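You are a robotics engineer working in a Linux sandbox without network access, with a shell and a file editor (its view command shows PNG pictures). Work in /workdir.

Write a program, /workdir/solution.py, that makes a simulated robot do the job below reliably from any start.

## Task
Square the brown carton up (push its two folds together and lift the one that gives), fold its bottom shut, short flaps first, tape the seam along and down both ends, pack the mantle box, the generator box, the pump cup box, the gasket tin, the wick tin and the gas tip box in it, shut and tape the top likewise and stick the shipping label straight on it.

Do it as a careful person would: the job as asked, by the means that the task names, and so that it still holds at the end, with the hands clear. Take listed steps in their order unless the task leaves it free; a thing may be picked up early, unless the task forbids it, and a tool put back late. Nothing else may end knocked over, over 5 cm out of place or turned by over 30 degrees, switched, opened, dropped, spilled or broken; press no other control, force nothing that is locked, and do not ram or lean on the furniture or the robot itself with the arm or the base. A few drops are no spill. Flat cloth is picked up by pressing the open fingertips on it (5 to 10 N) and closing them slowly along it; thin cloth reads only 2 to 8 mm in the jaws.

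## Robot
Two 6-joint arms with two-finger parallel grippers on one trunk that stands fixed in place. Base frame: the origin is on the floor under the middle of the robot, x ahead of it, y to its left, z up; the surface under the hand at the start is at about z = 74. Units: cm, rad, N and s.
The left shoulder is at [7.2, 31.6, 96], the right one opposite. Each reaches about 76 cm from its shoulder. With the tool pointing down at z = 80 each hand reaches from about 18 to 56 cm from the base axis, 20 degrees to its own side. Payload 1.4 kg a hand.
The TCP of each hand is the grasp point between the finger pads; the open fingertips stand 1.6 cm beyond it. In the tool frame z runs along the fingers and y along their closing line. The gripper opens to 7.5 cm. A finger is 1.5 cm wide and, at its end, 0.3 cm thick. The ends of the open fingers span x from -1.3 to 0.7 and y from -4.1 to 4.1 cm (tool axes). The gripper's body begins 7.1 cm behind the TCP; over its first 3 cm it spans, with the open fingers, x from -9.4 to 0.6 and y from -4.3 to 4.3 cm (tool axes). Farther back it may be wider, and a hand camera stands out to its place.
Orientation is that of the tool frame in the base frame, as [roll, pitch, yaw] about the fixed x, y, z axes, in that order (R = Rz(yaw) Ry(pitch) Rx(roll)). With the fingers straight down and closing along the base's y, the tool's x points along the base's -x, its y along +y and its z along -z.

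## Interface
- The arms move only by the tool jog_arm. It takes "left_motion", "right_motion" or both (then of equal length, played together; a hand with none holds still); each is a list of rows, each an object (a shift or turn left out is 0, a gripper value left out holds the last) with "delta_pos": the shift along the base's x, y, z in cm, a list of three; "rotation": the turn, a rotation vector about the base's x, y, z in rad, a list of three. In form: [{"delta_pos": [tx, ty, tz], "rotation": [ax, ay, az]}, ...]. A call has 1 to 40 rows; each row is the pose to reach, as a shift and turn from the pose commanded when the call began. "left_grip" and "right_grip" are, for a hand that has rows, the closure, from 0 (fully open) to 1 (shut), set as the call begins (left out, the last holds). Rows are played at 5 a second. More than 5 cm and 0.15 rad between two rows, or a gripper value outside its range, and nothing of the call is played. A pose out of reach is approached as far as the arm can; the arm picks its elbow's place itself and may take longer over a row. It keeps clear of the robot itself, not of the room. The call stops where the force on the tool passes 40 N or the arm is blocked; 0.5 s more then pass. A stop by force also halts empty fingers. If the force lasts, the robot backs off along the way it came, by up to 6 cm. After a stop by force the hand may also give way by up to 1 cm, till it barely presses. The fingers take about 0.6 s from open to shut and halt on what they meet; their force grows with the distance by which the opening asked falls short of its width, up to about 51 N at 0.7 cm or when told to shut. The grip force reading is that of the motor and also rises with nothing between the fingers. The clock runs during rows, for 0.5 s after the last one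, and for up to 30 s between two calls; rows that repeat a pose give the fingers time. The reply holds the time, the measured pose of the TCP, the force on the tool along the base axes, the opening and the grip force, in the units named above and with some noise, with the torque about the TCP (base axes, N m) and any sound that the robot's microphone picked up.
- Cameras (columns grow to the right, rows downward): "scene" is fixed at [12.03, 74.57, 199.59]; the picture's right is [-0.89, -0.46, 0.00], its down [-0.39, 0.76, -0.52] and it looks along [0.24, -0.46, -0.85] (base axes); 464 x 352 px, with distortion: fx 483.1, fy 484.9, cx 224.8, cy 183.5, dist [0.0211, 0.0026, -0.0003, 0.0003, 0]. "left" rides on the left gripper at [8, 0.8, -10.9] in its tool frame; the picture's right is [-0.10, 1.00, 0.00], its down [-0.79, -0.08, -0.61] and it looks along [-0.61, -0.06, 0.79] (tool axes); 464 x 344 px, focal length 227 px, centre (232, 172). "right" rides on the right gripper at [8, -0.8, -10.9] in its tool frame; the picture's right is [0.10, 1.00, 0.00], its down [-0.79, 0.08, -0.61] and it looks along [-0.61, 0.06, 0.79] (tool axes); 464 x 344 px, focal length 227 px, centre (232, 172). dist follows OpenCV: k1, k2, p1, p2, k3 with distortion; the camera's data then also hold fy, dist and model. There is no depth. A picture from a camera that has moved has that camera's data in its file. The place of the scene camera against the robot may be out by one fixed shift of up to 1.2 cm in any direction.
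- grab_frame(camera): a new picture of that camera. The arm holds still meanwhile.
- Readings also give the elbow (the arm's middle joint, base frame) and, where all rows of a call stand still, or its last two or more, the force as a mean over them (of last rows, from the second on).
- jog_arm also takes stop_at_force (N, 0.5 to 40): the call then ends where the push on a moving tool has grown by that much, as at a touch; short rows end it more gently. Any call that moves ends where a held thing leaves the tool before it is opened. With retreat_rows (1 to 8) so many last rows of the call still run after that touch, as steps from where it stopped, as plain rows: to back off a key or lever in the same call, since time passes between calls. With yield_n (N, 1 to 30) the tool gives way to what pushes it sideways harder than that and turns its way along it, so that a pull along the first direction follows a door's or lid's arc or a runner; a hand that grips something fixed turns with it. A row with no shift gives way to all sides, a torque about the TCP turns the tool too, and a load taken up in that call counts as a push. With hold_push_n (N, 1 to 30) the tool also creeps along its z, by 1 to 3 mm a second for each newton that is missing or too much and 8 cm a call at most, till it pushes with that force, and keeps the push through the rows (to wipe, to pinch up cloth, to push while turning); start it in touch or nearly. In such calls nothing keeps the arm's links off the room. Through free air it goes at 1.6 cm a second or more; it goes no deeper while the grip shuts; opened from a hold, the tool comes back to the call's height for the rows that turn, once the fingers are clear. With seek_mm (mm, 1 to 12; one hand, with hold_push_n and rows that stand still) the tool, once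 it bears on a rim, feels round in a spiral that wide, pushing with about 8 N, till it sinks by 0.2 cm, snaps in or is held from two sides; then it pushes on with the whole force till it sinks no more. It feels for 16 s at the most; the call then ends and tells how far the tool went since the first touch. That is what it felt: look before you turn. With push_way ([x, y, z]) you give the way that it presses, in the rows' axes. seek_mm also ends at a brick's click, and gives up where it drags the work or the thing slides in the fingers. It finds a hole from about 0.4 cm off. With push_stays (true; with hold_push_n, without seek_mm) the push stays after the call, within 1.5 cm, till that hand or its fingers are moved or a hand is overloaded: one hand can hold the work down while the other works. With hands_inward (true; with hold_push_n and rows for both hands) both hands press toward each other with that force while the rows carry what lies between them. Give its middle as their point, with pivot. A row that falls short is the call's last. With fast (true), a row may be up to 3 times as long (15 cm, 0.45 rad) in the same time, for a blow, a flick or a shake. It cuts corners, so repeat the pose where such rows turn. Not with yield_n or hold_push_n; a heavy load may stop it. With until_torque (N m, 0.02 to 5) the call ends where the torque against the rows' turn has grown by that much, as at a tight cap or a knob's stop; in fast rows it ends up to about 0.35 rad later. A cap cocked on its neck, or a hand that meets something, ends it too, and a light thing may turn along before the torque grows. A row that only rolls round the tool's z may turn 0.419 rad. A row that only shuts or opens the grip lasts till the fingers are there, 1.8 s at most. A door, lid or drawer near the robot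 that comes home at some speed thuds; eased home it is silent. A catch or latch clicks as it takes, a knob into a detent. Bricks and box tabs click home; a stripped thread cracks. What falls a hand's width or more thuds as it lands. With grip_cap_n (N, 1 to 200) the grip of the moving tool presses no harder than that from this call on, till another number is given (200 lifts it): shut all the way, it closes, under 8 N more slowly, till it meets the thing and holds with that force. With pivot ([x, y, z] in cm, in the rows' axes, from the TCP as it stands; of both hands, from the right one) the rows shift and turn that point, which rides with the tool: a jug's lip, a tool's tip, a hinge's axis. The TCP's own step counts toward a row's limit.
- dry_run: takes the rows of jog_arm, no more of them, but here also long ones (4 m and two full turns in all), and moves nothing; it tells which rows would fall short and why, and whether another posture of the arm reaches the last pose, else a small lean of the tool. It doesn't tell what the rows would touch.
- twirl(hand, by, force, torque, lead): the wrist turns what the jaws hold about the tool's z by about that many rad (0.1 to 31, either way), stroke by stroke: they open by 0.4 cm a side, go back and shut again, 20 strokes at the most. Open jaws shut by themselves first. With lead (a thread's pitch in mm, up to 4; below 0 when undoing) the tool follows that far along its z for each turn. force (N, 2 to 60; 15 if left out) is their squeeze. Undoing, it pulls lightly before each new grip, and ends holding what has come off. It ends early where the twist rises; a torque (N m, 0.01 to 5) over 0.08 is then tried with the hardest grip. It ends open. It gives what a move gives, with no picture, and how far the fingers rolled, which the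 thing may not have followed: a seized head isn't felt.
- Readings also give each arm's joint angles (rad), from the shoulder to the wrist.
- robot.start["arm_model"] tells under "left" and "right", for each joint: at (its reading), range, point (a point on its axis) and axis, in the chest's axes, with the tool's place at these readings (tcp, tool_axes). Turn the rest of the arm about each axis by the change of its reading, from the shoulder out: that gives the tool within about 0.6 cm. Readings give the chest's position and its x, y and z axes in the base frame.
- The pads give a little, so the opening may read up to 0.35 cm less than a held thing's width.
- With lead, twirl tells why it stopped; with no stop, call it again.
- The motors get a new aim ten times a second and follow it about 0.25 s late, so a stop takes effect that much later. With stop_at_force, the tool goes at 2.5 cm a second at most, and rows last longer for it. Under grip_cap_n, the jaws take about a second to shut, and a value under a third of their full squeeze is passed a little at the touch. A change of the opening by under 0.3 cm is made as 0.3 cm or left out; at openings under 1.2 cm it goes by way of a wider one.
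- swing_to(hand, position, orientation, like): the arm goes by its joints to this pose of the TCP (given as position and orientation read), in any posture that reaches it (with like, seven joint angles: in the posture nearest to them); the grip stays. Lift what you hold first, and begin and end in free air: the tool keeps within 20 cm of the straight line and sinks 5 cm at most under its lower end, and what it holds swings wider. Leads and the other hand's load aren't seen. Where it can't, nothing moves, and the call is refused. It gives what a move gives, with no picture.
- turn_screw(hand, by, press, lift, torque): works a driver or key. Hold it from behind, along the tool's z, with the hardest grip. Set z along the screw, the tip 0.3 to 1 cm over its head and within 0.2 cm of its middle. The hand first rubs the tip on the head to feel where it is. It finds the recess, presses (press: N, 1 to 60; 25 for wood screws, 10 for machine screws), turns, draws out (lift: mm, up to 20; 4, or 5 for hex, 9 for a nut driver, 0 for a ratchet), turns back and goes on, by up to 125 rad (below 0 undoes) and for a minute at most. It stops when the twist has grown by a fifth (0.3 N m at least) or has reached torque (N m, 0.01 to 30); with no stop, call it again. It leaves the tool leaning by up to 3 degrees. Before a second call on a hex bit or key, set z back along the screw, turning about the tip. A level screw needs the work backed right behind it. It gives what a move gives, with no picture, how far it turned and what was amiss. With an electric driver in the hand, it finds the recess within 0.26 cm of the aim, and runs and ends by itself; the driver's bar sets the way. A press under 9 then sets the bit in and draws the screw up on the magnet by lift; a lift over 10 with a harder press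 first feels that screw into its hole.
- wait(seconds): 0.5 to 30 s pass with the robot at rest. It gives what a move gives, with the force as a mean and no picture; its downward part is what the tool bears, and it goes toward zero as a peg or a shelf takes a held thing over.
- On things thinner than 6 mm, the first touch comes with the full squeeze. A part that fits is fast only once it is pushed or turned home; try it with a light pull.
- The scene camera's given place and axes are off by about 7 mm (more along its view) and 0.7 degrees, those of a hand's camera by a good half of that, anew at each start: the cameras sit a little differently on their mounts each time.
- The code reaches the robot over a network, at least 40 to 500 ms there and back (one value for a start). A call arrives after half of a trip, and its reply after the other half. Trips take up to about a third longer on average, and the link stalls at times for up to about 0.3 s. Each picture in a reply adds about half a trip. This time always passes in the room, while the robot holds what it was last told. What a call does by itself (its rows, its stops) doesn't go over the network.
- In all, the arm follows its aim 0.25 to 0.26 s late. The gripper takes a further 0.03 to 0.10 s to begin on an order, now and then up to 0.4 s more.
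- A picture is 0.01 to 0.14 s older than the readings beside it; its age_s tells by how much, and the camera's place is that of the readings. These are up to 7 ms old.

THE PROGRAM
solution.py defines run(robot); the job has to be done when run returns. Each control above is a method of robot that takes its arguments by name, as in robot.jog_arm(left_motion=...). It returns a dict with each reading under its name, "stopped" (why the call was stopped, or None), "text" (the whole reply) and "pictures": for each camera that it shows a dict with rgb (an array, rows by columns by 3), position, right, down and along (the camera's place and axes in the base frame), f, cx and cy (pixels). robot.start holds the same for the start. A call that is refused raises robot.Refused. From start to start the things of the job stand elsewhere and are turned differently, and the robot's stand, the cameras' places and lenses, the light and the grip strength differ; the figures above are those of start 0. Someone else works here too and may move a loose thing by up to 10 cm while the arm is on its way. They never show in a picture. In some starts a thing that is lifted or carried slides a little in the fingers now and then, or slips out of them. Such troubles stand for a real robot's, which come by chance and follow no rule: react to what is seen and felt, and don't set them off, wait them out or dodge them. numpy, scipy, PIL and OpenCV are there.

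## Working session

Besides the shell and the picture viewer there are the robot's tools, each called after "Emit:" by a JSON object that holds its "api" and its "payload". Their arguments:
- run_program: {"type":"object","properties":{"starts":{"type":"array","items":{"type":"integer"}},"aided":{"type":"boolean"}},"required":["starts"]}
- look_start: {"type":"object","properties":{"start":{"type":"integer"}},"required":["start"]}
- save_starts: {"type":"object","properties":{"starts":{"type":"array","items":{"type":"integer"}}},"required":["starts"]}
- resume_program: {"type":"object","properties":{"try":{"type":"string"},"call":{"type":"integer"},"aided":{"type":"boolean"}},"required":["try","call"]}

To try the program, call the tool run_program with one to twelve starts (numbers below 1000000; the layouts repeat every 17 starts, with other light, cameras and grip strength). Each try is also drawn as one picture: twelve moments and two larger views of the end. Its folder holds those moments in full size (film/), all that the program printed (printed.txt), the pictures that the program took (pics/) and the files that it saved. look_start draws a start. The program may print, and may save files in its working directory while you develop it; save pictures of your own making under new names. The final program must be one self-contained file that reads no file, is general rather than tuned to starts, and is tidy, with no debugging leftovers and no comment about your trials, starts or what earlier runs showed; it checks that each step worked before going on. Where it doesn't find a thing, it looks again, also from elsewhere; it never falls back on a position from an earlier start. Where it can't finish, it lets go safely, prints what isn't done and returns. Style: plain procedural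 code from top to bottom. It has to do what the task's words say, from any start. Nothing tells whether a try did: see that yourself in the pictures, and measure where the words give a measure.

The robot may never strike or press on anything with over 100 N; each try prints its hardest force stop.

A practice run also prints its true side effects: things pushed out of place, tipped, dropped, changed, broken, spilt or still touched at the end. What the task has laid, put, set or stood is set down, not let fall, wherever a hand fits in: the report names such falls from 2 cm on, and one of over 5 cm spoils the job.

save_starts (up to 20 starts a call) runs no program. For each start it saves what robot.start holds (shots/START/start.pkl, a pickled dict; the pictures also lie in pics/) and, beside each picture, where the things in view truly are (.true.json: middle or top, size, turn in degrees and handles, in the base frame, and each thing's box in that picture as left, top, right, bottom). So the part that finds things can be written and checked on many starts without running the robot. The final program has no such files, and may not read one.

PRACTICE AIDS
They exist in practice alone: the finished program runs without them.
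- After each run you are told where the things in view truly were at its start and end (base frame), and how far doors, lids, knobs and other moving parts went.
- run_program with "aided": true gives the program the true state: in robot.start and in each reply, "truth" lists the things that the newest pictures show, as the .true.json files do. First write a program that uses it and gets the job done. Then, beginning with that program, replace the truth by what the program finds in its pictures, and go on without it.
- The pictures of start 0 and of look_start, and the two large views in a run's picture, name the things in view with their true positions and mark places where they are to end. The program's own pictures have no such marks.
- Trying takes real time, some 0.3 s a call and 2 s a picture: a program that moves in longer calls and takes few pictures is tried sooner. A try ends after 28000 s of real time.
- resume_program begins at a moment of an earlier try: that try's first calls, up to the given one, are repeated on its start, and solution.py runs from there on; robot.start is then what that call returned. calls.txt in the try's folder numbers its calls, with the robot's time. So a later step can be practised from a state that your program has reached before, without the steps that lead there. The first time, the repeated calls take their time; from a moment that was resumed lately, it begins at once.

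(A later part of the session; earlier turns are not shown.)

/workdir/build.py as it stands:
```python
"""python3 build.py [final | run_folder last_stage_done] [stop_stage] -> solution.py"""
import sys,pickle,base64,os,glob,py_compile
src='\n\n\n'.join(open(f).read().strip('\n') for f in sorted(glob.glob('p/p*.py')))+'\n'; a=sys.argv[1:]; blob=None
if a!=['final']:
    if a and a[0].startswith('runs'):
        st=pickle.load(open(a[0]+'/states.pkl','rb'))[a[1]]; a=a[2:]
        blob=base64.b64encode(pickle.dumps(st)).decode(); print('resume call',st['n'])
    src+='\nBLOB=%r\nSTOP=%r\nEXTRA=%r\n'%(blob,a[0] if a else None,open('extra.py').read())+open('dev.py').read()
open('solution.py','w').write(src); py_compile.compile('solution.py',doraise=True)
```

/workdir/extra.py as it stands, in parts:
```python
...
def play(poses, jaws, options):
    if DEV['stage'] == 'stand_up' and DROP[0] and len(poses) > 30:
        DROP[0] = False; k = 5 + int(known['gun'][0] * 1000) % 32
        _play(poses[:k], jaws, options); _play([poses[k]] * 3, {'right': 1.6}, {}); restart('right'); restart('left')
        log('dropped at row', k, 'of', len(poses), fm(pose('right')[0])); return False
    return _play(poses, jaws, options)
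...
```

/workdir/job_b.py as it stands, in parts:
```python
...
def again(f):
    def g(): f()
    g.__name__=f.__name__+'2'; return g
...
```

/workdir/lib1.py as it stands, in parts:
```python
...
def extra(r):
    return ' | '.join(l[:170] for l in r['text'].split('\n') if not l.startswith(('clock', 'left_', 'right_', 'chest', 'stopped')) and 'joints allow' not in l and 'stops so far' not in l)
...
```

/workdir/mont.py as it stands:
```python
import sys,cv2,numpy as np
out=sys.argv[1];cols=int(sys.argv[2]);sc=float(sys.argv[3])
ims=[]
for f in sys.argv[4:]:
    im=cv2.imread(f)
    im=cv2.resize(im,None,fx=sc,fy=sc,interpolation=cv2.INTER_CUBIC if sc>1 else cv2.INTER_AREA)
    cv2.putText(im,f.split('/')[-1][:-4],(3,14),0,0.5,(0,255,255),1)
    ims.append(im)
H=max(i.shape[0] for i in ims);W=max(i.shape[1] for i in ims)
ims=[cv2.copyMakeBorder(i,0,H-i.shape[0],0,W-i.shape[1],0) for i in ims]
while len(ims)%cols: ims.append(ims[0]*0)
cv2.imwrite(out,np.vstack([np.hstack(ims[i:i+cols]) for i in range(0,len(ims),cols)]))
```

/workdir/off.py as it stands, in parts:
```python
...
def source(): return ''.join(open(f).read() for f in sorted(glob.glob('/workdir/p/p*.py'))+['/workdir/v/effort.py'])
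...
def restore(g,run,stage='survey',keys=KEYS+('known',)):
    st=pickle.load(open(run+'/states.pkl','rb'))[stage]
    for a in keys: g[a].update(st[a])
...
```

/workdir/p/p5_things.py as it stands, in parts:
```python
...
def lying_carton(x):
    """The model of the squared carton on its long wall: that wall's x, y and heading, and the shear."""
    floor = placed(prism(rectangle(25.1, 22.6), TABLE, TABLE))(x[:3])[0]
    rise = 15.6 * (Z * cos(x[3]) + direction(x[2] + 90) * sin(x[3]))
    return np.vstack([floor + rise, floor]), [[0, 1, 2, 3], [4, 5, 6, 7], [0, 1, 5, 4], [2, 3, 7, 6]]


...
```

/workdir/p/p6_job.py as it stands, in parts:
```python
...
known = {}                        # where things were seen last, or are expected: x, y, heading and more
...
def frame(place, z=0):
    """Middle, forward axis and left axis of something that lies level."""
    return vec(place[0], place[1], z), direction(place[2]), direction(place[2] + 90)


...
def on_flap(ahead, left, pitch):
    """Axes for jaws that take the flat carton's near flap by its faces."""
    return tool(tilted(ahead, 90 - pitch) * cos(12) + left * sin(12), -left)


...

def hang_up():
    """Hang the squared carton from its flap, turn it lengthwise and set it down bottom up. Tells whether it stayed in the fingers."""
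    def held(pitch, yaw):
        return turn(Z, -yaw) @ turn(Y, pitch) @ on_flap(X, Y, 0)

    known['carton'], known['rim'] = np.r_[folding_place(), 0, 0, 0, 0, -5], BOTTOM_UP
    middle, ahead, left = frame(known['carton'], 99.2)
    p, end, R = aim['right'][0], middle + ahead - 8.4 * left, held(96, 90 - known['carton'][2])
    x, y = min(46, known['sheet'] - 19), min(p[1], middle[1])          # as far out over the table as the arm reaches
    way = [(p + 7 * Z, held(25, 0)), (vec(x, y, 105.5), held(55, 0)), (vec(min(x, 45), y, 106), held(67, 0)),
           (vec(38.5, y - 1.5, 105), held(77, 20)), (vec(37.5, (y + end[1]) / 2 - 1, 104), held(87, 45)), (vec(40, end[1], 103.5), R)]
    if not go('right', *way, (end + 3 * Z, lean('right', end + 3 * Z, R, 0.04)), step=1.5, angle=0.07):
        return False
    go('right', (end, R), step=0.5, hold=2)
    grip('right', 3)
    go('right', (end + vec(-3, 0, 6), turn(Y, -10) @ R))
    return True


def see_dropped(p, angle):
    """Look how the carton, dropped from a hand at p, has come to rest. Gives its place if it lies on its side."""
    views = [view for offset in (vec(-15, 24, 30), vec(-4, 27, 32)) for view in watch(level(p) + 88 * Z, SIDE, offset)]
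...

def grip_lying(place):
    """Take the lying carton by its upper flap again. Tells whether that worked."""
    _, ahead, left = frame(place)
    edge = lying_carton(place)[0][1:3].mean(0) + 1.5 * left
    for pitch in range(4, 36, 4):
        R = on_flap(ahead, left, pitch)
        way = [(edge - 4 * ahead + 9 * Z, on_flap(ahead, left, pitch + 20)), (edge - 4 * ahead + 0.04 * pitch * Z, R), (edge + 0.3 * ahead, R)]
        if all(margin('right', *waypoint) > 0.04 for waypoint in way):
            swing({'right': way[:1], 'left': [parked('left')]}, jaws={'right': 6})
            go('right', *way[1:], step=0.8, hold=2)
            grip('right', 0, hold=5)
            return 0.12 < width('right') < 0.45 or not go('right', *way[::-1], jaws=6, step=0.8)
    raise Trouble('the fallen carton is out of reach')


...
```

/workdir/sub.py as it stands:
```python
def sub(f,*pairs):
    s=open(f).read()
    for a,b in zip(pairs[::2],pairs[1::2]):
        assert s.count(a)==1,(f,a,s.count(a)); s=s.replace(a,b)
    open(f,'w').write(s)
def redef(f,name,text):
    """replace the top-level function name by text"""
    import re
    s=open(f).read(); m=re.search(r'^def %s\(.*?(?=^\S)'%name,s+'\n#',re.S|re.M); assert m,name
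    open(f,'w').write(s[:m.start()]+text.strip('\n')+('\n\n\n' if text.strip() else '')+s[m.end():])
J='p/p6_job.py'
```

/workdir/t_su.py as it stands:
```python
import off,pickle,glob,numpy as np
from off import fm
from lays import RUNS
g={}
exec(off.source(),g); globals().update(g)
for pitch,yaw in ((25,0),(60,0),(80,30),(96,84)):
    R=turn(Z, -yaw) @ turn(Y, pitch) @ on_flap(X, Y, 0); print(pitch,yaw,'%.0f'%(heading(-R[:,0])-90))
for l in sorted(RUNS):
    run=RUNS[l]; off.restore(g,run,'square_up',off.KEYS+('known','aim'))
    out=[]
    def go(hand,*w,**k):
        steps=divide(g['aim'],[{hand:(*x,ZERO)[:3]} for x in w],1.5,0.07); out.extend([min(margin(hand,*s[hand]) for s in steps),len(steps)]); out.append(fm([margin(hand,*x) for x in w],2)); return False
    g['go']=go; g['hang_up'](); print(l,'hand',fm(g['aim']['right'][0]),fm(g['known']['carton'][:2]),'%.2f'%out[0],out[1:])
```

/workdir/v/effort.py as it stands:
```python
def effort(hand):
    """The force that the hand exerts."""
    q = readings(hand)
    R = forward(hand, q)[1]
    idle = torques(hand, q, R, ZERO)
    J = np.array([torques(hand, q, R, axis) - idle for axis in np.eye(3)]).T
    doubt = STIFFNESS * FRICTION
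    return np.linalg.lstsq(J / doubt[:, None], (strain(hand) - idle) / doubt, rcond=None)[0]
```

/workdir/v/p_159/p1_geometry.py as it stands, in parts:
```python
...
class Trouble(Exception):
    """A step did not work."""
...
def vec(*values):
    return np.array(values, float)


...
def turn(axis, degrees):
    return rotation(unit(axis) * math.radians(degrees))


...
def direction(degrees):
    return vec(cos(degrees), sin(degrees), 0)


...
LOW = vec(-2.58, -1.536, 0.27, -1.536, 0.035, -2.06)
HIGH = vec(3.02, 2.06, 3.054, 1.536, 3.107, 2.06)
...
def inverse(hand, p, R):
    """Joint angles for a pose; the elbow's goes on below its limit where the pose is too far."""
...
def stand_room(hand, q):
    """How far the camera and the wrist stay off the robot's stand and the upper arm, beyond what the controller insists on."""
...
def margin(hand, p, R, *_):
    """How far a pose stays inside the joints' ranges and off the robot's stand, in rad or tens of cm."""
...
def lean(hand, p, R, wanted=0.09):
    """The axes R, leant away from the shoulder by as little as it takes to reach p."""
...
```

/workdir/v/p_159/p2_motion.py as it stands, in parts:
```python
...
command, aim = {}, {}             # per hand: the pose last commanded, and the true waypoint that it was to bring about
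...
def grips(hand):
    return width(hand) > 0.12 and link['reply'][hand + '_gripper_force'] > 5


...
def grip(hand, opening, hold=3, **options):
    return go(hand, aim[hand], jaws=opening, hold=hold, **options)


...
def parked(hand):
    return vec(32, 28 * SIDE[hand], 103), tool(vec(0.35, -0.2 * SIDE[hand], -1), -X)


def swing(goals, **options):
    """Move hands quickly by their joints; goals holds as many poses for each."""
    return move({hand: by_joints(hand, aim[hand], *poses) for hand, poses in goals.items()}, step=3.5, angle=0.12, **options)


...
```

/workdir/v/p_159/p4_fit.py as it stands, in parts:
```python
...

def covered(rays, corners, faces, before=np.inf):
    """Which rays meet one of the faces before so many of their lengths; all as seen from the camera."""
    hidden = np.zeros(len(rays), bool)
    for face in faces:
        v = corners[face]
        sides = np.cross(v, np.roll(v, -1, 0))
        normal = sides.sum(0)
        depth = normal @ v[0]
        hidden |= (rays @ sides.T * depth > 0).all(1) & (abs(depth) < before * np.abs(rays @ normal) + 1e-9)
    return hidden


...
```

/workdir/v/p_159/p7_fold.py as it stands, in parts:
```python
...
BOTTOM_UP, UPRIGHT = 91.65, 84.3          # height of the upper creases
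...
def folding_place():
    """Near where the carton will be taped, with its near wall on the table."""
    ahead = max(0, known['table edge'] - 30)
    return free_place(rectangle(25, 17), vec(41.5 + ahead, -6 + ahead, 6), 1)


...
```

Emit:
{"api": "run_program", "payload": {"starts": [129,1,3,12,16,15], "aided": true}}

```text
start 129: the program ran to its end; ended at 223 s after 95 calls; force stops 0; side effects: none; picture: runs/161_start129/film.png
truly, at the start (base frame, cm): brown carton middle [45.4, -5.9, 74.2], turned -86.0 degrees; mantle box middle [56.6, 14.4, 76.7], turned -172.0 degrees; brown carton inside top [40.9, -6.2, 81.8], turned -86.0 degrees; generator box middle [52.3, 35.4, 76.4], turned -172.0 degrees; pump cup box middle [46.3, 12.5, 76.6], turned -168.0 degrees; gasket tin middle [55.2, 24.8, 76.4], turned -172.0 degrees; wick tin middle [44.4, 22.8, 76.8], turned -168.0 degrees; gas tip box middle [41.4, 33.5, 76.5], turned -167.0 degrees; shipping label middle [52.6, -56.0, 82.7], turned -89.0 degrees; brown carton left bottom flap middle [36.7, -3.0, 74.8], turned to 0.0 degrees (shut 90.0, open 0.0); brown carton front bottom flap middle [36.5, -6.5, 74.2], turned to 0.0 degrees (shut 90.0, open 0.0); brown carton back bottom flap middle [37.5, -21.5, 75.1], turned to 0.0 degrees (shut 90.0, open 0.0); brown carton left wall middle [45.2, -2.4, 74.8], turned to 2.0 degrees (shut 90.0, open 0.0); brown carton back wall middle [46.4, -20.9, 75.1], turned to 178.0 degrees (shut 90.0, open 0.0); copper reserve cap middle [42.5, 56.2, 76.1], turned -90.0 degrees; brown carton left top flap middle [53.6, -1.9, 74.8], turned to 0.0 degrees (shut 90.0, open 0.0)
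truly, at the end (base frame, cm): brown carton middle [43.8, 5.5, 86.6], turned -175.0 degrees; mantle box middle [56.6, 14.4, 76.7], turned -172.0 degrees; brown carton inside top [44.4, -2.1, 91.1], turned -175.0 degrees; generator box middle [52.3, 35.4, 76.4], turned -171.0 degrees; pump cup box middle [48.2, 12.8, 76.6], turned -146.0 degrees; gasket tin middle [55.2, 24.8, 76.4], turned -172.0 degrees; wick tin middle [44.4, 22.8, 76.8], turned -167.0 degrees; gas tip box middle [41.4, 33.5, 76.5], turned -167.0 degrees; shipping label middle [52.6, -56.0, 82.7], turned -89.0 degrees; brown carton front bottom flap middle [43.8, 5.4, 95.5], turned to 1.0 degrees (shut 90.0, open 0.0); brown carton right bottom flap middle [33.3, -3.0, 95.1], turned to -1.5 degrees (shut 90.0, open 0.0); brown carton back bottom flap middle [45.4, -9.9, 95.5], turned to -1.5 degrees (shut 90.0, open 0.0); brown carton left bottom flap middle [55.7, -1.3, 95.1], turned to 0.0 degrees (shut 90.0, open 0.0); brown carton right wall middle [33.4, -3.0, 86.6], turned to 91.2 degrees (shut 90.0, open 0.0); brown carton back wall middle [45.3, -9.8, 86.6], turned to 88.8 degrees (shut 90.0, open 0.0); brown carton left wall middle [55.7, -1.3, 86.6], turned to 91.2 degrees (shut 90.0, open 0.0)
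truly, parts that move: brown carton left bottom flap turns from 90 (shut) to 0 (open) degrees: 0 at the start, 0 to 0 on the way, 0 at the end; brown carton front bottom flap turns from 90 (shut) to 0 (open) degrees: 0 at the start, 0 to 1 on the way, 1 at the end; brown carton back bottom flap turns from 90 (shut) to 0 (open) degrees: 0 at the start, -4.5 to 5 on the way, -1.5 at the end; brown carton left wall turns from 90 (shut) to 0 (open) degrees: 2 at the start, 2 to 135 on the way, 91.2 at the end; brown carton back wall turns from 90 (shut) to 0 (open) degrees: 178 at the start, 45 to 178 on the way, 88.8 at the end; brown carton left top flap turns from 90 (shut) to 0 (open) degrees: 0 at the start, -1.3 to 0 on the way, -1.3 at the end; brown carton back top flap turns from 90 (shut) to 0 (open) degrees: 0 at the start, -0.5 to 0 on the way, -0.2 at the end; brown carton front top flap turns from 90 (shut) to 0 (open) degrees: 0 at the start, 0 to 1.2 on the way, 0.2 at the end
solution.py:633: RuntimeWarning: invalid value encountered in multiply
  hidden |= (rays @ sides.T * depth > 0).all(1) & (abs(depth) < before * np.abs(rays @ normal) + 1e-9)
DONE 95 222.1

start 1: the program ran to its end; ended at 186 s after 75 calls; force stops 0; side effects: or carton front bottom is still touched; picture: runs/161_start1/film.png
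truly, at the start (base frame, cm): brown carton middle [51.4, 10.1, 74.2], turned -88.0 degrees; mantle box middle [43.4, 39.2, 76.7], turned 67.0 degrees; brown carton inside top [46.9, 9.9, 81.8], turned -88.0 degrees; generator box middle [63.7, 32.1, 76.4], turned 68.0 degrees; pump cup box middle [47.1, 49.1, 76.6], turned 72.0 degrees; gasket tin middle [53.0, 35.1, 76.4], turned 67.0 degrees; wick tin middle [56.9, 45.4, 76.8], turned 72.0 degrees; gas tip box middle [67.6, 42.4, 76.5], turned 72.0 degrees; shipping label middle [54.4, -39.9, 82.7], turned -89.0 degrees; brown carton back bottom flap middle [43.0, -5.2, 75.1], turned to 0.0 degrees (shut 90.0, open 0.0); brown carton front bottom flap middle [42.5, 9.8, 74.2], turned to 0.0 degrees (shut 90.0, open 0.0); brown carton left bottom flap middle [42.8, 13.3, 74.8], turned to 0.0 degrees (shut 90.0, open 0.0); brown carton back wall middle [51.9, -4.9, 75.1], turned to 178.0 degrees (shut 90.0, open 0.0); brown carton left wall middle [51.3, 13.6, 74.8], turned to 2.0 degrees (shut 90.0, open 0.0); brown carton back top flap middle [60.7, -4.7, 75.1], turned to 0.0 degrees (shut 90.0, open 0.0); red tape gun middle [53.5, -24.4, 78.1], turned 1.0 degrees
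truly, at the end (base frame, cm): brown carton middle [21.2, 1.5, 81.1], turned -103.0 degrees; mantle box middle [43.4, 39.2, 76.7], turned 67.0 degrees; brown carton inside top [26.1, -0.4, 88.3], turned -103.0 degrees; generator box middle [63.7, 32.1, 76.4], turned 68.0 degrees; pump cup box middle [47.1, 49.1, 76.6], turned 72.0 degrees; gasket tin middle [53.0, 35.1, 76.4], turned 67.0 degrees; wick tin middle [56.9, 45.4, 76.8], turned 72.0 degrees; gas tip box middle [67.6, 42.4, 76.5], turned 72.0 degrees; shipping label middle [54.4, -39.9, 82.7], turned -89.0 degrees; brown carton back bottom flap middle [30.2, -5.5, 95.1], turned to -4.8 degrees (shut 90.0, open 0.0); brown carton left bottom flap middle [26.4, 8.9, 92.9], turned to 0.1 degrees (shut 90.0, open 0.0); brown carton right bottom flap middle [21.3, -12.7, 90.5], turned to 1.2 degrees (shut 90.0, open 0.0); brown carton front bottom flap middle [17.4, 1.5, 89.2], turned to 0.0 degrees (shut 90.0, open 0.0); brown carton back wall middle [33.6, -5.4, 86.9], turned to 102.6 degrees (shut 90.0, open 0.0); brown carton right wall middle [24.9, -12.8, 82.8], turned to 77.4 degrees (shut 90.0, open 0.0); brown carton left wall middle [30.0, 8.9, 85.2], turned to 77.4 degrees (shut 90.0, open 0.0)
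truly, parts that move: brown carton back bottom flap turns from 90 (shut) to 0 (open) degrees: 0 at the start, -11 to 0 on the way, -4.8 at the end; brown carton front bottom flap turns from 90 (shut) to 0 (open) degrees: 0 at the start, 0 to 0.1 on the way, 0 at the end; brown carton left bottom flap turns from 90 (shut) to 0 (open) degrees: 0 at the start, 0 to 0.1 on the way, 0.1 at the end; brown carton back wall turns from 90 (shut) to 0 (open) degrees: 178 at the start, 45 to 178 on the way, 102.6 at the end; brown carton left wall turns from 90 (shut) to 0 (open) degrees: 2 at the start, 2 to 135 on the way, 77.4 at the end; brown carton back top flap turns from 90 (shut) to 0 (open) degrees: 0 at the start, -0.8 to 0 on the way, -0.8 at the end; brown carton left top flap turns from 90 (shut) to 0 (open) degrees: 0 at the start, -1.3 to 0 on the way, -1 at the end; brown carton front top flap turns from 90 (shut) to 0 (open) degrees: 0 at the start, 0 to 1.5 on the way, 1.3 at the end
solution.py:633: RuntimeWarning: invalid value encountered in multiply
  hidden |= (rays @ sides.T * depth > 0).all(1) & (abs(depth) < before * np.abs(rays @ normal) + 1e-9)
FAILED stand_up 75 Trouble('the carton is not to be seen') see_carton:1101 < w:5 < stand_up:1079

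start 3: the program ran to its end; ended at 215 s after 95 calls; force stops 0; side effects: none; picture: runs/161_start3/film.png
truly, at the start (base frame, cm): mantle box middle [52.8, 36.8, 76.7], turned -110.0 degrees; brown carton inside top [35.7, 4.9, 81.8], turned -106.0 degrees; generator box middle [32.2, 42.9, 76.4], turned -110.0 degrees; pump cup box middle [49.6, 26.8, 76.6], turned -106.0 degrees; gasket tin middle [43.0, 40.5, 76.4], turned -110.0 degrees; wick tin middle [39.6, 30.0, 76.8], turned -106.0 degrees; gas tip box middle [28.8, 32.5, 76.5], turned -105.0 degrees; shipping label middle [39.0, -53.0, 82.7], turned -90.0 degrees; brown carton back bottom flap middle [27.4, -8.3, 75.1], turned to 0.0 degrees (shut 90.0, open 0.0); brown carton front bottom flap middle [31.4, 6.1, 74.2], turned to 0.0 degrees (shut 90.0, open 0.0); brown carton back wall middle [36.0, -10.7, 75.1], turned to 178.0 degrees (shut 90.0, open 0.0); brown carton left bottom flap middle [32.8, 9.4, 74.8], turned to 0.0 degrees (shut 90.0, open 0.0); brown carton left wall middle [40.9, 7.1, 74.8], turned to 2.0 degrees (shut 90.0, open 0.0); brown carton back top flap middle [44.5, -13.1, 75.1], turned to 0.0 degrees (shut 90.0, open 0.0); order board middle [40.8, 35.4, 74.6], turned -108.0 degrees; brown carton front top flap middle [48.6, 1.4, 74.2], turned to 0.0 degrees (shut 90.0, open 0.0)
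truly, at the end (base frame, cm): brown carton middle [40.4, 1.2, 86.6], turned -175.0 degrees; mantle box middle [52.8, 36.8, 76.7], turned -110.0 degrees; brown carton inside top [41.0, -6.4, 91.1], turned -175.0 degrees; generator box middle [32.2, 42.9, 76.4], turned -110.0 degrees; pump cup box middle [49.6, 26.8, 76.6], turned -106.0 degrees; gasket tin middle [43.0, 40.5, 76.4], turned -110.0 degrees; gas tip box middle [28.8, 32.5, 76.5], turned -105.0 degrees; shipping label middle [39.0, -53.0, 82.7], turned -90.0 degrees; brown carton front bottom flap middle [40.4, 1.2, 95.5], turned to 0.2 degrees (shut 90.0, open 0.0); brown carton back bottom flap middle [41.6, -14.1, 95.5], turned to -0.6 degrees (shut 90.0, open 0.0); brown carton right bottom flap middle [29.7, -7.4, 95.1], turned to -1.4 degrees (shut 90.0, open 0.0); brown carton left bottom flap middle [52.1, -5.5, 95.1], turned to 0.0 degrees (shut 90.0, open 0.0); brown carton right wall middle [29.8, -7.4, 86.6], turned to 89.4 degrees (shut 90.0, open 0.0); brown carton back wall middle [41.6, -14.1, 86.6], turned to 90.6 degrees (shut 90.0, open 0.0); brown carton left wall middle [52.1, -5.5, 86.6], turned to 89.4 degrees (shut 90.0, open 0.0); brown carton front top flap middle [40.4, 1.2, 77.8], turned to 1.1 degrees (shut 90.0, open 0.0)
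truly, parts that move: brown carton back bottom flap turns from 90 (shut) to 0 (open) degrees: 0 at the start, -8.4 to 0 on the way, -0.6 at the end; brown carton front bottom flap turns from 90 (shut) to 0 (open) degrees: 0 at the start, 0 to 0.2 on the way, 0.2 at the end; brown carton back wall turns from 90 (shut) to 0 (open) degrees: 178 at the start, 45 to 178 on the way, 90.6 at the end; brown carton left bottom flap turns from 90 (shut) to 0 (open) degrees: 0 at the start, 0 to 0 on the way, 0 at the end; brown carton left wall turns from 90 (shut) to 0 (open) degrees: 2 at the start, 2 to 135 on the way, 89.4 at the end; brown carton back top flap turns from 90 (shut) to 0 (open) degrees: 0 at the start, -0.8 to 0 on the way, -0.3 at the end; brown carton front top flap turns from 90 (shut) to 0 (open) degrees: 0 at the start, 0 to 1.3 on the way, 1.1 at the end; brown carton right bottom flap turns from 90 (shut) to 0 (open) degrees: -0 at the start, -1.4 to -0 on the way, -1.4 at the end
solution.py:633: RuntimeWarning: invalid value encountered in multiply
  hidden |= (rays @ sides.T * depth > 0).all(1) & (abs(depth) < before * np.abs(rays @ normal) + 1e-9)
DONE 95 214.4

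start 12: the program ran to its end; ended at 235 s after 95 calls; force stops 0; side effects: none; picture: runs/161_start12/film.png
truly, at the start (base frame, cm): brown carton middle [48.1, 15.7, 74.2], turned -61.0 degrees; mantle box middle [52.2, 62.1, 76.7], turned -33.0 degrees; brown carton inside top [44.3, 13.5, 81.8], turned -61.0 degrees; generator box middle [41.5, 43.4, 76.4], turned -33.0 degrees; pump cup box middle [61.2, 56.7, 76.6], turned -29.0 degrees; gasket tin middle [46.3, 53.3, 76.4], turned -33.0 degrees; wick tin middle [55.8, 47.7, 76.8], turned -29.0 degrees; gas tip box middle [51.0, 37.7, 76.5], turned -28.0 degrees; shipping label middle [50.8, -36.5, 82.7], turned -86.0 degrees; brown carton left bottom flap middle [39.0, 14.6, 74.8], turned to 0.0 degrees (shut 90.0, open 0.0); brown carton front bottom flap middle [40.4, 11.3, 74.2], turned to 0.0 degrees (shut 90.0, open 0.0); brown carton back bottom flap middle [47.7, -1.8, 75.1], turned to 0.0 degrees (shut 90.0, open 0.0); brown carton left wall middle [46.4, 18.7, 74.8], turned to 2.0 degrees (shut 90.0, open 0.0); brown carton back wall middle [55.5, 2.6, 75.1], turned to 178.0 degrees (shut 90.0, open 0.0); brown carton left top flap middle [53.8, 22.9, 74.8], turned to 0.0 degrees (shut 90.0, open 0.0); red tape gun middle [49.1, -21.1, 78.1], turned 4.0 degrees
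truly, at the end (base frame, cm): brown carton middle [41.1, 3.9, 86.6], turned -174.0 degrees; mantle box middle [52.2, 62.1, 76.7], turned -33.0 degrees; brown carton inside top [41.9, -3.8, 91.1], turned -174.0 degrees; generator box middle [41.5, 43.4, 76.4], turned -33.0 degrees; pump cup box middle [61.2, 56.7, 76.6], turned -29.0 degrees; gasket tin middle [46.3, 53.3, 76.4], turned -33.0 degrees; wick tin middle [55.8, 47.7, 76.8], turned -29.0 degrees; gas tip box middle [51.0, 37.7, 76.5], turned -28.0 degrees; shipping label middle [50.8, -36.5, 82.7], turned -86.0 degrees; brown carton front bottom flap middle [41.1, 3.8, 95.5], turned to 0.1 degrees (shut 90.0, open 0.0); brown carton back bottom flap middle [42.9, -11.7, 95.5], turned to -3.6 degrees (shut 90.0, open 0.0); brown carton right bottom flap middle [30.7, -4.9, 95.1], turned to -1.4 degrees (shut 90.0, open 0.0); brown carton left bottom flap middle [53.1, -2.7, 95.1], turned to -0.0 degrees (shut 90.0, open 0.0); brown carton right wall middle [30.8, -4.9, 86.6], turned to 90.8 degrees (shut 90.0, open 0.0); brown carton back wall middle [42.8, -11.4, 86.6], turned to 89.2 degrees (shut 90.0, open 0.0); brown carton left wall middle [53.1, -2.7, 86.6], turned to 90.8 degrees (shut 90.0, open 0.0)
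truly, parts that move: brown carton left bottom flap turns from 90 (shut) to 0 (open) degrees: 0 at the start, 0 to 0 on the way, -0 at the end; brown carton front bottom flap turns from 90 (shut) to 0 (open) degrees: 0 at the start, 0 to 0.2 on the way, 0.1 at the end; brown carton back bottom flap turns from 90 (shut) to 0 (open) degrees: 0 at the start, -11.5 to 0 on the way, -3.6 at the end; brown carton left wall turns from 90 (shut) to 0 (open) degrees: 2 at the start, 2 to 135 on the way, 90.8 at the end; brown carton back wall turns from 90 (shut) to 0 (open) degrees: 178 at the start, 45 to 178 on the way, 89.2 at the end; brown carton left top flap turns from 90 (shut) to 0 (open) degrees: 0 at the start, -1.4 to 0 on the way, -1.2 at the end; brown carton front top flap turns from 90 (shut) to 0 (open) degrees: 0 at the start, 0 to 1.8 on the way, 1.3 at the end; brown carton back top flap turns from 90 (shut) to 0 (open) degrees: 0 at the start, -1.2 to 0 on the way, -0.9 at the end
solution.py:633: RuntimeWarning: invalid value encountered in multiply
  hidden |= (rays @ sides.T * depth > 0).all(1) & (abs(depth) < before * np.abs(rays @ normal) + 1e-9)
DONE 95 234.0

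start 16: the program ran to its end; ended at 218 s after 95 calls; force stops 0; side effects: none; picture: runs/161_start16/film.png
truly, at the start (base frame, cm): brown carton middle [40.2, -0.7, 74.2], turned -91.0 degrees; mantle box middle [56.8, 30.3, 76.7], turned -96.0 degrees; brown carton inside top [35.7, -0.7, 81.8], turned -91.0 degrees; generator box middle [35.3, 31.3, 76.4], turned -96.0 degrees; pump cup box middle [56.0, 19.8, 76.6], turned -92.0 degrees; gasket tin middle [46.3, 31.5, 76.4], turned -96.0 degrees; wick tin middle [45.6, 20.5, 76.8], turned -92.0 degrees; gas tip box middle [34.5, 20.3, 76.5], turned -91.0 degrees; brown carton back bottom flap middle [31.0, -15.6, 75.1], turned to 0.0 degrees (shut 90.0, open 0.0); brown carton front bottom flap middle [31.3, -0.6, 74.2], turned to 0.0 degrees (shut 90.0, open 0.0); brown carton left bottom flap middle [31.7, 2.9, 74.8], turned to 0.0 degrees (shut 90.0, open 0.0); order board middle [45.5, 26.0, 74.6], turned -94.0 degrees; brown carton back wall middle [39.9, -15.7, 75.1], turned to 178.0 degrees (shut 90.0, open 0.0); brown carton left wall middle [40.2, 2.8, 74.8], turned to 2.0 degrees (shut 90.0, open 0.0); brown carton back top flap middle [48.8, -15.9, 75.1], turned to 0.0 degrees (shut 90.0, open 0.0); brown carton left top flap middle [48.7, 2.6, 74.8], turned to 0.0 degrees (shut 90.0, open 0.0)
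truly, at the end (base frame, cm): brown carton middle [40.4, 1.6, 86.6], turned -174.0 degrees; mantle box middle [56.8, 30.3, 76.7], turned -96.0 degrees; brown carton inside top [41.2, -6.0, 91.1], turned -174.0 degrees; generator box middle [35.3, 31.3, 76.4], turned -96.0 degrees; pump cup box middle [56.0, 19.8, 76.6], turned -92.0 degrees; gasket tin middle [46.3, 31.5, 76.4], turned -96.0 degrees; wick tin middle [45.6, 20.5, 76.8], turned -92.0 degrees; gas tip box middle [34.5, 20.3, 76.5], turned -91.0 degrees; shipping label middle [41.4, -51.7, 82.7], turned -92.0 degrees; brown carton front bottom flap middle [40.4, 1.6, 95.5], turned to 0.1 degrees (shut 90.0, open 0.0); brown carton right bottom flap middle [30.0, -7.2, 95.1], turned to -1.3 degrees (shut 90.0, open 0.0); brown carton back bottom flap middle [42.0, -13.9, 95.5], turned to -3.9 degrees (shut 90.0, open 0.0); brown carton right wall middle [30.0, -7.2, 86.6], turned to 89.7 degrees (shut 90.0, open 0.0); brown carton left bottom flap middle [52.3, -4.8, 95.1], turned to 0.0 degrees (shut 90.0, open 0.0); brown carton back wall middle [42.0, -13.7, 86.6], turned to 90.3 degrees (shut 90.0, open 0.0); brown carton left wall middle [52.3, -4.8, 86.6], turned to 89.7 degrees (shut 90.0, open 0.0)
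truly, parts that move: brown carton back bottom flap turns from 90 (shut) to 0 (open) degrees: 0 at the start, -11.4 to 1.3 on the way, -3.9 at the end; brown carton front bottom flap turns from 90 (shut) to 0 (open) degrees: 0 at the start, 0 to 0.1 on the way, 0.1 at the end; brown carton left bottom flap turns from 90 (shut) to 0 (open) degrees: 0 at the start, 0 to 0 on the way, 0 at the end; brown carton back wall turns from 90 (shut) to 0 (open) degrees: 178 at the start, 45 to 178 on the way, 90.3 at the end; brown carton left wall turns from 90 (shut) to 0 (open) degrees: 2 at the start, 2 to 135 on the way, 89.7 at the end; brown carton back top flap turns from 90 (shut) to 0 (open) degrees: 0 at the start, -1.3 to 0 on the way, -1.2 at the end; brown carton left top flap turns from 90 (shut) to 0 (open) degrees: 0 at the start, -1.6 to 0 on the way, -1.2 at the end; brown carton front top flap turns from 90 (shut) to 0 (open) degrees: 0 at the start, 0 to 2.1 on the way, 1.2 at the end
solution.py:633: RuntimeWarning: invalid value encountered in multiply
  hidden |= (rays @ sides.T * depth > 0).all(1) & (abs(depth) < before * np.abs(rays @ normal) + 1e-9)
DONE 95 217.6

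start 15: the program ran to its end; ended at 170 s after 74 calls; force stops 0; side effects: none; picture: runs/161_start15/film.png
truly, at the start (base frame, cm): brown carton middle [47.0, 9.8, 74.2], turned -90.0 degrees; mantle box middle [51.4, 33.1, 76.7], turned 177.0 degrees; brown carton inside top [42.5, 9.8, 81.8], turned -90.0 degrees; generator box middle [51.1, 54.6, 76.4], turned 178.0 degrees; pump cup box middle [40.9, 33.2, 76.6], turned -178.0 degrees; gasket tin middle [52.0, 43.6, 76.4], turned 177.0 degrees; wick tin middle [41.0, 43.7, 76.8], turned -178.0 degrees; gas tip box middle [40.1, 54.7, 76.5], turned -178.0 degrees; shipping label middle [51.0, -41.5, 82.7], turned -90.0 degrees; brown carton back bottom flap middle [38.1, -5.2, 75.1], turned to 0.0 degrees (shut 90.0, open 0.0); brown carton front bottom flap middle [38.1, 9.8, 74.2], turned to 0.0 degrees (shut 90.0, open 0.0); brown carton left bottom flap middle [38.5, 13.3, 74.8], turned to 0.0 degrees (shut 90.0, open 0.0); brown carton back wall middle [47.0, -5.2, 75.1], turned to 178.0 degrees (shut 90.0, open 0.0); brown carton left wall middle [47.0, 13.3, 74.8], turned to 2.0 degrees (shut 90.0, open 0.0); brown carton back top flap middle [55.9, -5.2, 75.1], turned to 0.0 degrees (shut 90.0, open 0.0); copper reserve cap middle [42.5, 71.2, 76.1], turned -90.0 degrees
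truly, at the end (base frame, cm): brown carton middle [41.1, -5.2, 74.7], turned -74.0 degrees; mantle box middle [51.4, 33.1, 76.7], turned 177.0 degrees; generator box middle [51.1, 54.6, 76.4], turned 178.0 degrees; pump cup box middle [40.9, 33.2, 76.6], turned -178.0 degrees; gasket tin middle [52.0, 43.6, 76.4], turned 177.0 degrees; wick tin middle [41.0, 43.7, 76.8], turned -178.0 degrees; gas tip box middle [40.1, 54.7, 76.5], turned -178.0 degrees; shipping label middle [51.0, -41.5, 82.7], turned -90.0 degrees; brown carton back bottom flap middle [35.3, -14.2, 89.2], turned to -4.8 degrees (shut 90.0, open 0.0); brown carton back wall middle [43.8, -11.7, 88.3], turned to 118.0 degrees (shut 90.0, open 0.0); brown carton back top flap middle [52.3, -9.2, 87.9], turned to -1.1 degrees (shut 90.0, open 0.0); brown carton right wall middle [45.6, -19.2, 81.5], turned to 62.0 degrees (shut 90.0, open 0.0); brown carton right top flap middle [53.7, -16.7, 81.0], turned to 1.1 degrees (shut 90.0, open 0.0); brown carton left wall middle [39.3, 2.3, 81.6], turned to 62.0 degrees (shut 90.0, open 0.0); brown carton left bottom flap middle [31.2, -0.1, 82.1], turned to -0.0 degrees (shut 90.0, open 0.0); brown carton left top flap middle [47.4, 4.7, 81.2], turned to -1.2 degrees (shut 90.0, open 0.0)
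truly, parts that move: brown carton back bottom flap turns from 90 (shut) to 0 (open) degrees: 0 at the start, -12.1 to 0 on the way, -4.8 at the end; brown carton front bottom flap turns from 90 (shut) to 0 (open) degrees: 0 at the start, 0 to 1.6 on the way, 1.6 at the end; brown carton left bottom flap turns from 90 (shut) to 0 (open) degrees: 0 at the start, 0 to 0 on the way, -0 at the end; brown carton back wall turns from 90 (shut) to 0 (open) degrees: 178 at the start, 45 to 178 on the way, 118 at the end; brown carton left wall turns from 90 (shut) to 0 (open) degrees: 2 at the start, 2 to 135 on the way, 62 at the end; brown carton back top flap turns from 90 (shut) to 0 (open) degrees: 0 at the start, -1.3 to 0 on the way, -1.1 at the end; brown carton right bottom flap turns from 90 (shut) to 0 (open) degrees: -0 at the start, -0 to -0 on the way, -0 at the end; brown carton left top flap turns from 90 (shut) to 0 (open) degrees: 0 at the start, -1.4 to 0 on the way, -1.2 at the end
solution.py:633: RuntimeWarning: invalid value encountered in multiply
  hidden |= (rays @ sides.T * depth > 0).all(1) & (abs(depth) < before * np.abs(rays @ normal) + 1e-9)
FAILED stand_up 74 Trouble('the fallen carton is out of reach') grip_lying:1064 < w:5 < stand_up:1076
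```

```bash
cd /workdir && for s in 129 1 3 12 16 15; do echo == $s; sed -n '/-- stand_up/,$p' runs/161_start$s/log.txt | cut -c1-190; done; python3 mont.py /tmp/m.png 3 0.8 $(for s in 1 15 129; do ls runs/161_start$s/film/* | sed -n '10p;12p'; done)
```

```text
== 129
62 -- stand_up
64 dropped at row 34 of 44 [39.1 -10.4 103.4]
71 ! realign
74 dropped standing [41.8 -4.9 23.4 -11.5] [0.15 0.08] true ([39.8, 3.2, 87.8], -156.0, 95) [77.8, 102.2]
77 carton [41.6 -4.9] [24 -13 -2 2 -2 -7] 0.21 true [41.4 -4.3] [24 -12 0 -0 1 -1] z87.8
77 -- true_up
77 > lead {'right': 3}
86 carton [44.0 -3.6] [8 -12 -1 -1 0 -3] 0.22 true [44.2 -2.8] [5 -10 0 -0 1 -1] z86.6
86 > lead {'left': 1, 'right': 3}
95 carton [44.6 -2.5] [6 1 -1 -1 2 -3] 0.24 true [44.6 -2.1] [5 1 0 -2 1 -2] z86.6
95 DONE
== 1
54 -- stand_up
56 dropped at row 23 of 45 [38.1 -4.9 104.5]
63 ! realign
66 dropped standing [31.0 -1.2 49.1 -11.0] [0.03 0.14] true ([21.2, 1.5, 81.2], -104.0, 66) [77.7, 102.3]
75 FAILED Trouble('the carton is not to be seen')
== 3
62 -- stand_up
64 dropped at row 28 of 42 [37.5 -11.3 103.9]
74 ! realign
74 dropped standing [35.6 -5.5 44.8 -10.9] [0.25 0.09] true ([31.0, 0.7, 86.6], -135.0, 90) [80.2, 99.8]
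77 carton [35.5 -5.7] [45 -11 -2 -1 -1 -2] 0.24 true [35.4 -5.6] [45 -10 0 -0 0 -1] z86.6
77 -- true_up
77 > lead {'right': 3}
86 carton [41.4 -6.1] [6 -12 -1 2 -3 -3] 0.22 true [41.3 -6.2] [5 -10 0 -0 0 -1] z86.6
86 > lead {'left': 1, 'right': 3}
95 carton [41.2 -6.4] [6 -1 -1 2 -3 -2] 0.24 true [41.0 -6.4] [5 -1 0 -1 0 -1] z86.6
95 DONE
== 12
63 -- stand_up
65 dropped at row 25 of 42 [37.9 -7.5 104.4]
74 dropped standing [35.9 -2.3 55.7 -11.8] [0.17 0.10] true ([30.4, 2.9, 86.6], -125.0, 85) [79.4, 100.6]
77 carton [35.7 -2.2] [56 -11 -0 -6 -4 -7] 0.19 true [35.8 -2.6] [55 -11 -0 1 0 -6] z86.6
77 -- true_up
77 > lead {'right': 3}
86 carton [41.1 -5.1] [4 -11 -1 1 -1 -7] 0.21 true [41.0 -4.9] [4 -10 -0 1 0 -5] z86.6
86 > lead {'left': 1, 'right': 3}
95 carton [42.0 -4.0] [8 -1 -2 0 -1 -6] 0.27 true [42.0 -3.7] [6 1 -0 -1 0 -4] z86.6
95 DONE
== 16
62 -- stand_up
64 dropped at row 20 of 42 [39.7 -7.2 105.1]
71 ! realign
74 dropped standing [46.1 -7.0 75.4 -9.5] [0.24 0.07] true ([38.8, -4.2, 86.6], -105.0, 90) [81.2]
77 carton [45.9 -7.1] [76 -9 -2 -0 1 -9] 0.23 true [45.8 -7.3] [75 -9 0 -1 0 -7] z86.6
77 -- true_up
77 > lead {'right': 3}
86 carton [40.9 -5.4] [8 -8 -3 0 -1 -8] 0.20 true [40.7 -5.3] [6 -4 0 -1 0 -4] z86.6
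86 > lead {'left': 1, 'right': 3}
95 carton [41.4 -5.9] [7 -1 -3 -1 -1 -7] 0.24 true [41.2 -6.0] [6 -0 0 -1 0 -4] z86.6
95 DONE
== 15
62 -- stand_up
64 dropped at row 12 of 43 [45.9 -4.1 105.5]
71 ! realign
74 dropped lying [41.9 -5.9 15.7 -22.7] [0.03 0.40] true ([41.1, -5.2, 74.7], -74.0, 3) [62.0, 118.0]
74 FAILED Trouble('the fallen carton is out of reach')
```

View /tmp/m.png

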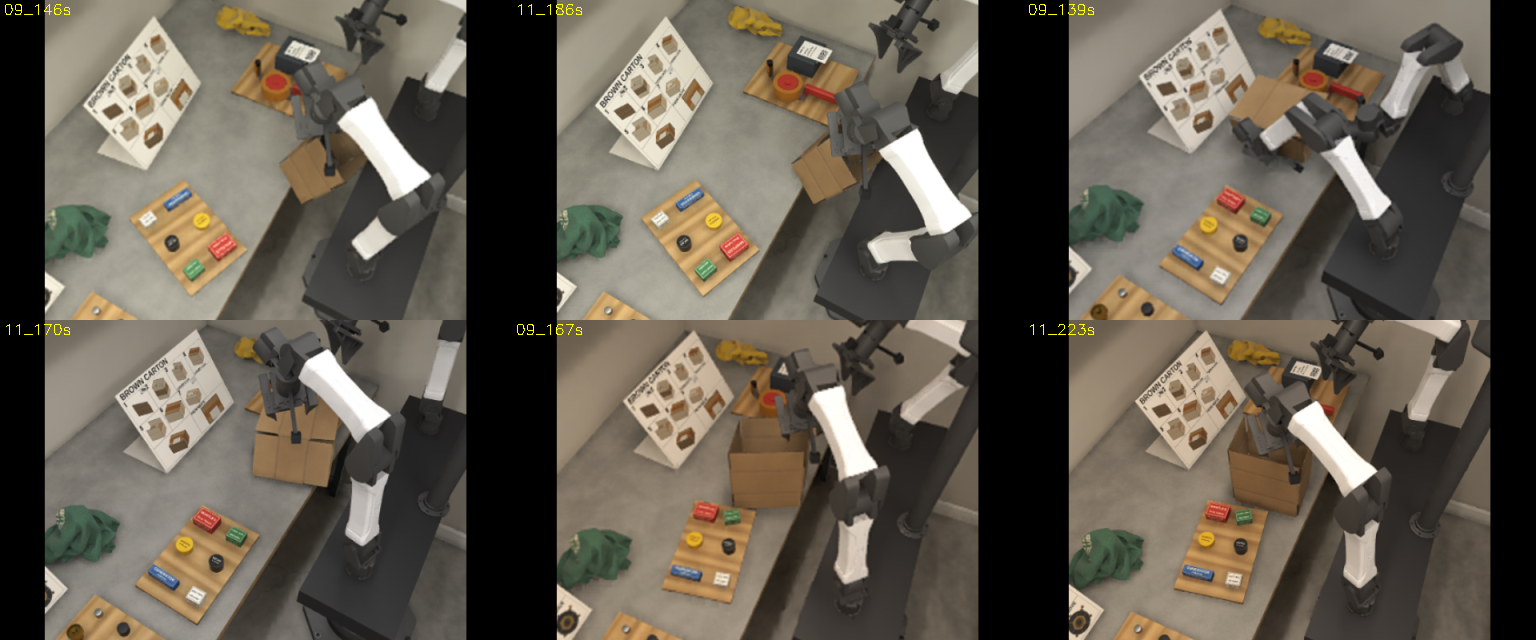

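```bash
cd /workdir && cat > t_su2.py <<'EOF'
import off,pickle,glob,numpy as np
from off import fm
g={}
exec(off.source(),g); globals().update(g)
off.restore(g,'runs/161_start15','square_up',off.KEYS+('known','aim'))
for head in (-15,0,15):
  ahead,left=direction(head),direction(head+90)
  for y in (-14,-8,-2,4):
    print('head',head,'y',y,end=': ')
    for pitch in (4,12,20,28,36,44):
        xs=[x for x in np.arange(16,45,1) if margin('right',vec(x,y,89),on_flap(ahead,left,pitch))>0.04]
        print(' p%d %s'%(pitch,min(xs) if xs else None),end='')
    print()
R=on_flap(direction(15),direction(105),20); p=vec(27,-14,89); print(inverse('right',p,R),LOW,HIGH,stand_room('right',inverse('right',p,R)))
EOF
python3 t_su2.py
```

```text
head -15 y -14:  p4 None p12 25 p20 16 p28 16 p36 21 p44 21
head -15 y -8:  p4 40 p12 25 p20 16 p28 16 p36 16 p44 16
head -15 y -2:  p4 38 p12 26 p20 16 p28 16 p36 16 p44 16
head -15 y 4:  p4 36 p12 27 p20 16 p28 16 p36 16 p44 16
head 0 y -14:  p4 None p12 21 p20 20 p28 21 p36 22 p44 21
head 0 y -8:  p4 None p12 20 p20 16 p28 16 p36 16 p44 16
head 0 y -2:  p4 42 p12 19 p20 16 p28 16 p36 16 p44 16
head 0 y 4:  p4 40 p12 18 p20 16 p28 16 p36 16 p44 16
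head 15 y -14:  p4 None p12 17 p20 41 p28 38 p36 34 p44 19
head 15 y -8:  p4 None p12 16 p20 16 p28 16 p36 16 p44 16
head 15 y -2:  p4 None p12 16 p20 16 p28 16 p36 16 p44 16
head 15 y 4:  p4 41 p12 16 p20 16 p28 16 p36 16 p44 16
[ 1.26 -0.05  3.19 -1.12  2.29 -1.18] [-2.58 -1.54  0.27 -1.54  0.04 -2.06] [3.02 2.06 3.05 1.54 3.11 2.06] 4.152742570654729
```

```bash
cd /workdir && cat > e_2.py <<'EOF'
from sub import sub, redef
redef('p/p6_job.py','hang_up','''def hang_up():
    """Hang the squared carton from its flap, turn it lengthwise and set it down bottom up. Tells whether it stayed in the fingers."""
    def held(pitch, yaw):
        return turn(Z, -yaw) @ turn(Y, pitch) @ on_flap(X, Y, 0)

    def over_table(y, z, R):       # as far from the table's edge as the arm reaches
        options = [(vec(x, y, z), R) for x in np.arange(min(known['sheet'] - 19, known['table edge'] + 16, 47), 30, -0.5)]
        return max(options, key=lambda option: min(margin('right', *option), 0.06))

    known['carton'], known['rim'] = np.r_[folding_place(), 0, 0, 0, 0, -5], BOTTOM_UP
    middle, ahead, left = frame(known['carton'], 99.2)
    p, end, R = aim['right'][0], middle + ahead - 8.4 * left, held(96, 90 - known['carton'][2])
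    way = [over_table(y, z, held(pitch, yaw)) for y, z, pitch, yaw in ((p[1], 105.5, 55, 0), (middle[1], 106, 67, 0),
           (middle[1] - 2, 105, 77, 20), (middle[1] - 5.5, 104, 87, 45), (end[1], 103.5, 95, 75))]
    if not go('right', (p + 7 * Z, held(25, 0)), *way, (end + 3 * Z, lean('right', end + 3 * Z, R, 0.04)), step=1.5, angle=0.07):
        return False
    go('right', (end, R), step=0.5, hold=2)
    grip('right', 3)
    go('right', (end + vec(-3, 0, 6), turn(Y, -10) @ R))
    return True
''')
redef('p/p6_job.py','grip_lying','''def grip_lying(place):
    """Take the lying carton by its upper flap again."""
    _, ahead, left = frame(place)
    for aside, pitch in itertools.product((1.5, 4, 7), (12, 16, 22, 30)):
        edge, R = lying_carton(place)[0][1:3].mean(0) + aside * left, on_flap(ahead, left, pitch)
        way = [(edge - 4 * ahead + 9 * Z + 6 * left, R), (edge - 3.5 * R[:, 2], R), (edge + 0.3 * ahead, R)]
        if all(margin('right', *waypoint) > 0.04 for waypoint in way):
            swing({'right': way[:1], 'left': [parked('left')]}, jaws={'right': 6})
            go('right', *way[1:], step=0.8, hold=2)
            grip('right', 0, hold=5)
            return grips('right') or go('right', *way[::-1], jaws=6, step=0.8)
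    raise Trouble('the fallen carton is out of reach')
''')
sub('p/p4_fit.py',"faces, before=np.inf):","faces, before=1e6):")
EOF
python3 e_2.py; python3 t_su.py | tail -16 | cut -c1-120; python3 - <<'EOF'
s=open('/workdir/extra.py').read()
s=s.replace("k = 5 + int(known['gun'][0] * 1000) % 32","k = 22 if known['table edge'] > 34 else 6 + int(known['gun'][0] * 1000) % 12")
open('/workdir/extra.py','w').write(s)
EOF
python3 build.py true_up
```

```text
0 hand [40.8 -1.7 91.1] [41.5 -6.0] 0.06 [40, '[0.22 0.24 0.19 0.08 0.07 0.06 0.17]']
1 hand [40.7 -2.3 91.1] [46.2 -1.3] 0.04 [42, '[0.22 0.22 0.06 0.07 0.06 0.07 0.04]']
3 hand [40.9 -1.3 91.1] [41.5 -6.0] 0.15 [43, '[0.23 0.30 0.28 0.21 0.15 0.20 0.17]']
4 hand [40.2 -0.7 91.1] [41.5 -6.0] 0.07 [41, '[0.23 0.27 0.24 0.12 0.07 0.10 0.10]']
5 hand [40.7 -0.7 91.1] [41.5 -6.0] 0.16 [43, '[0.22 0.30 0.29 0.22 0.16 0.21 0.18]']
6 hand [40.6 -1.1 91.1] [41.5 -6.0] 0.07 [41, '[0.23 0.27 0.24 0.14 0.07 0.12 0.15]']
7 hand [41.6 -1.1 91.1] [41.5 -6.0] 0.06 [41, '[0.23 0.23 0.19 0.08 0.07 0.06 0.15]']
8 hand [40.4 -1.4 91.1] [41.5 -6.0] 0.14 [42, '[0.22 0.30 0.28 0.20 0.14 0.19 0.17]']
9 hand [40.8 -0.8 91.1] [41.5 -6.0] 0.06 [41, '[0.23 0.23 0.20 0.06 0.06 0.06 0.14]']
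10 hand [41.1 -5.0 91.1] [44.9 -2.6] 0.06 [45, '[0.21 0.23 0.06 0.06 0.06 0.07 0.06]']
11 hand [40.6 -1.2 91.1] [41.5 -6.0] 0.06 [41, '[0.23 0.24 0.20 0.08 0.06 0.06 0.14]']
12 hand [41.4 2.9 91.1] [42.5 -3.5] 0.06 [42, '[0.27 0.14 0.11 0.06 0.06 0.07 0.06]']
13 hand [41.3 -0.9 91.1] [42.4 -5.1] 0.06 [40, '[0.23 0.22 0.17 0.06 0.06 0.06 0.16]']
14 hand [40.8 -1.2 91.1] [41.7 -5.8] 0.06 [41, '[0.22 0.23 0.18 0.08 0.07 0.06 0.17]']
15 hand [40.8 -1.6 91.1] [43.2 -4.3] 0.06 [40, '[0.22 0.22 0.14 0.06 0.07 0.06 0.11]']
16 hand [41.3 -1.2 91.1] [41.5 -6.0] 0.16 [42, '[0.22 0.30 0.28 0.23 0.16 0.21 0.21]']
```

```bash
cd /workdir && python3 - <<'EOF'
from sub import sub
sub('p/p6_job.py',"min(known['sheet'] - 19, known['table edge'] + 16, 47)","min(known['sheet'] - 19, 47)")
EOF
python3 t_su.py | tail -16 | cut -c1-120 | head -4; python3 build.py true_up
```

```text
0 hand [40.8 -1.7 91.1] [41.5 -6.0] 0.06 [40, '[0.22 0.22 0.16 0.07 0.07 0.06 0.17]']
1 hand [40.7 -2.3 91.1] [46.2 -1.3] 0.04 [42, '[0.22 0.22 0.06 0.07 0.06 0.07 0.04]']
3 hand [40.9 -1.3 91.1] [41.5 -6.0] 0.06 [41, '[0.23 0.21 0.16 0.07 0.07 0.07 0.17]']
4 hand [40.2 -0.7 91.1] [41.5 -6.0] 0.06 [41, '[0.23 0.19 0.14 0.07 0.06 0.07 0.10]']
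```

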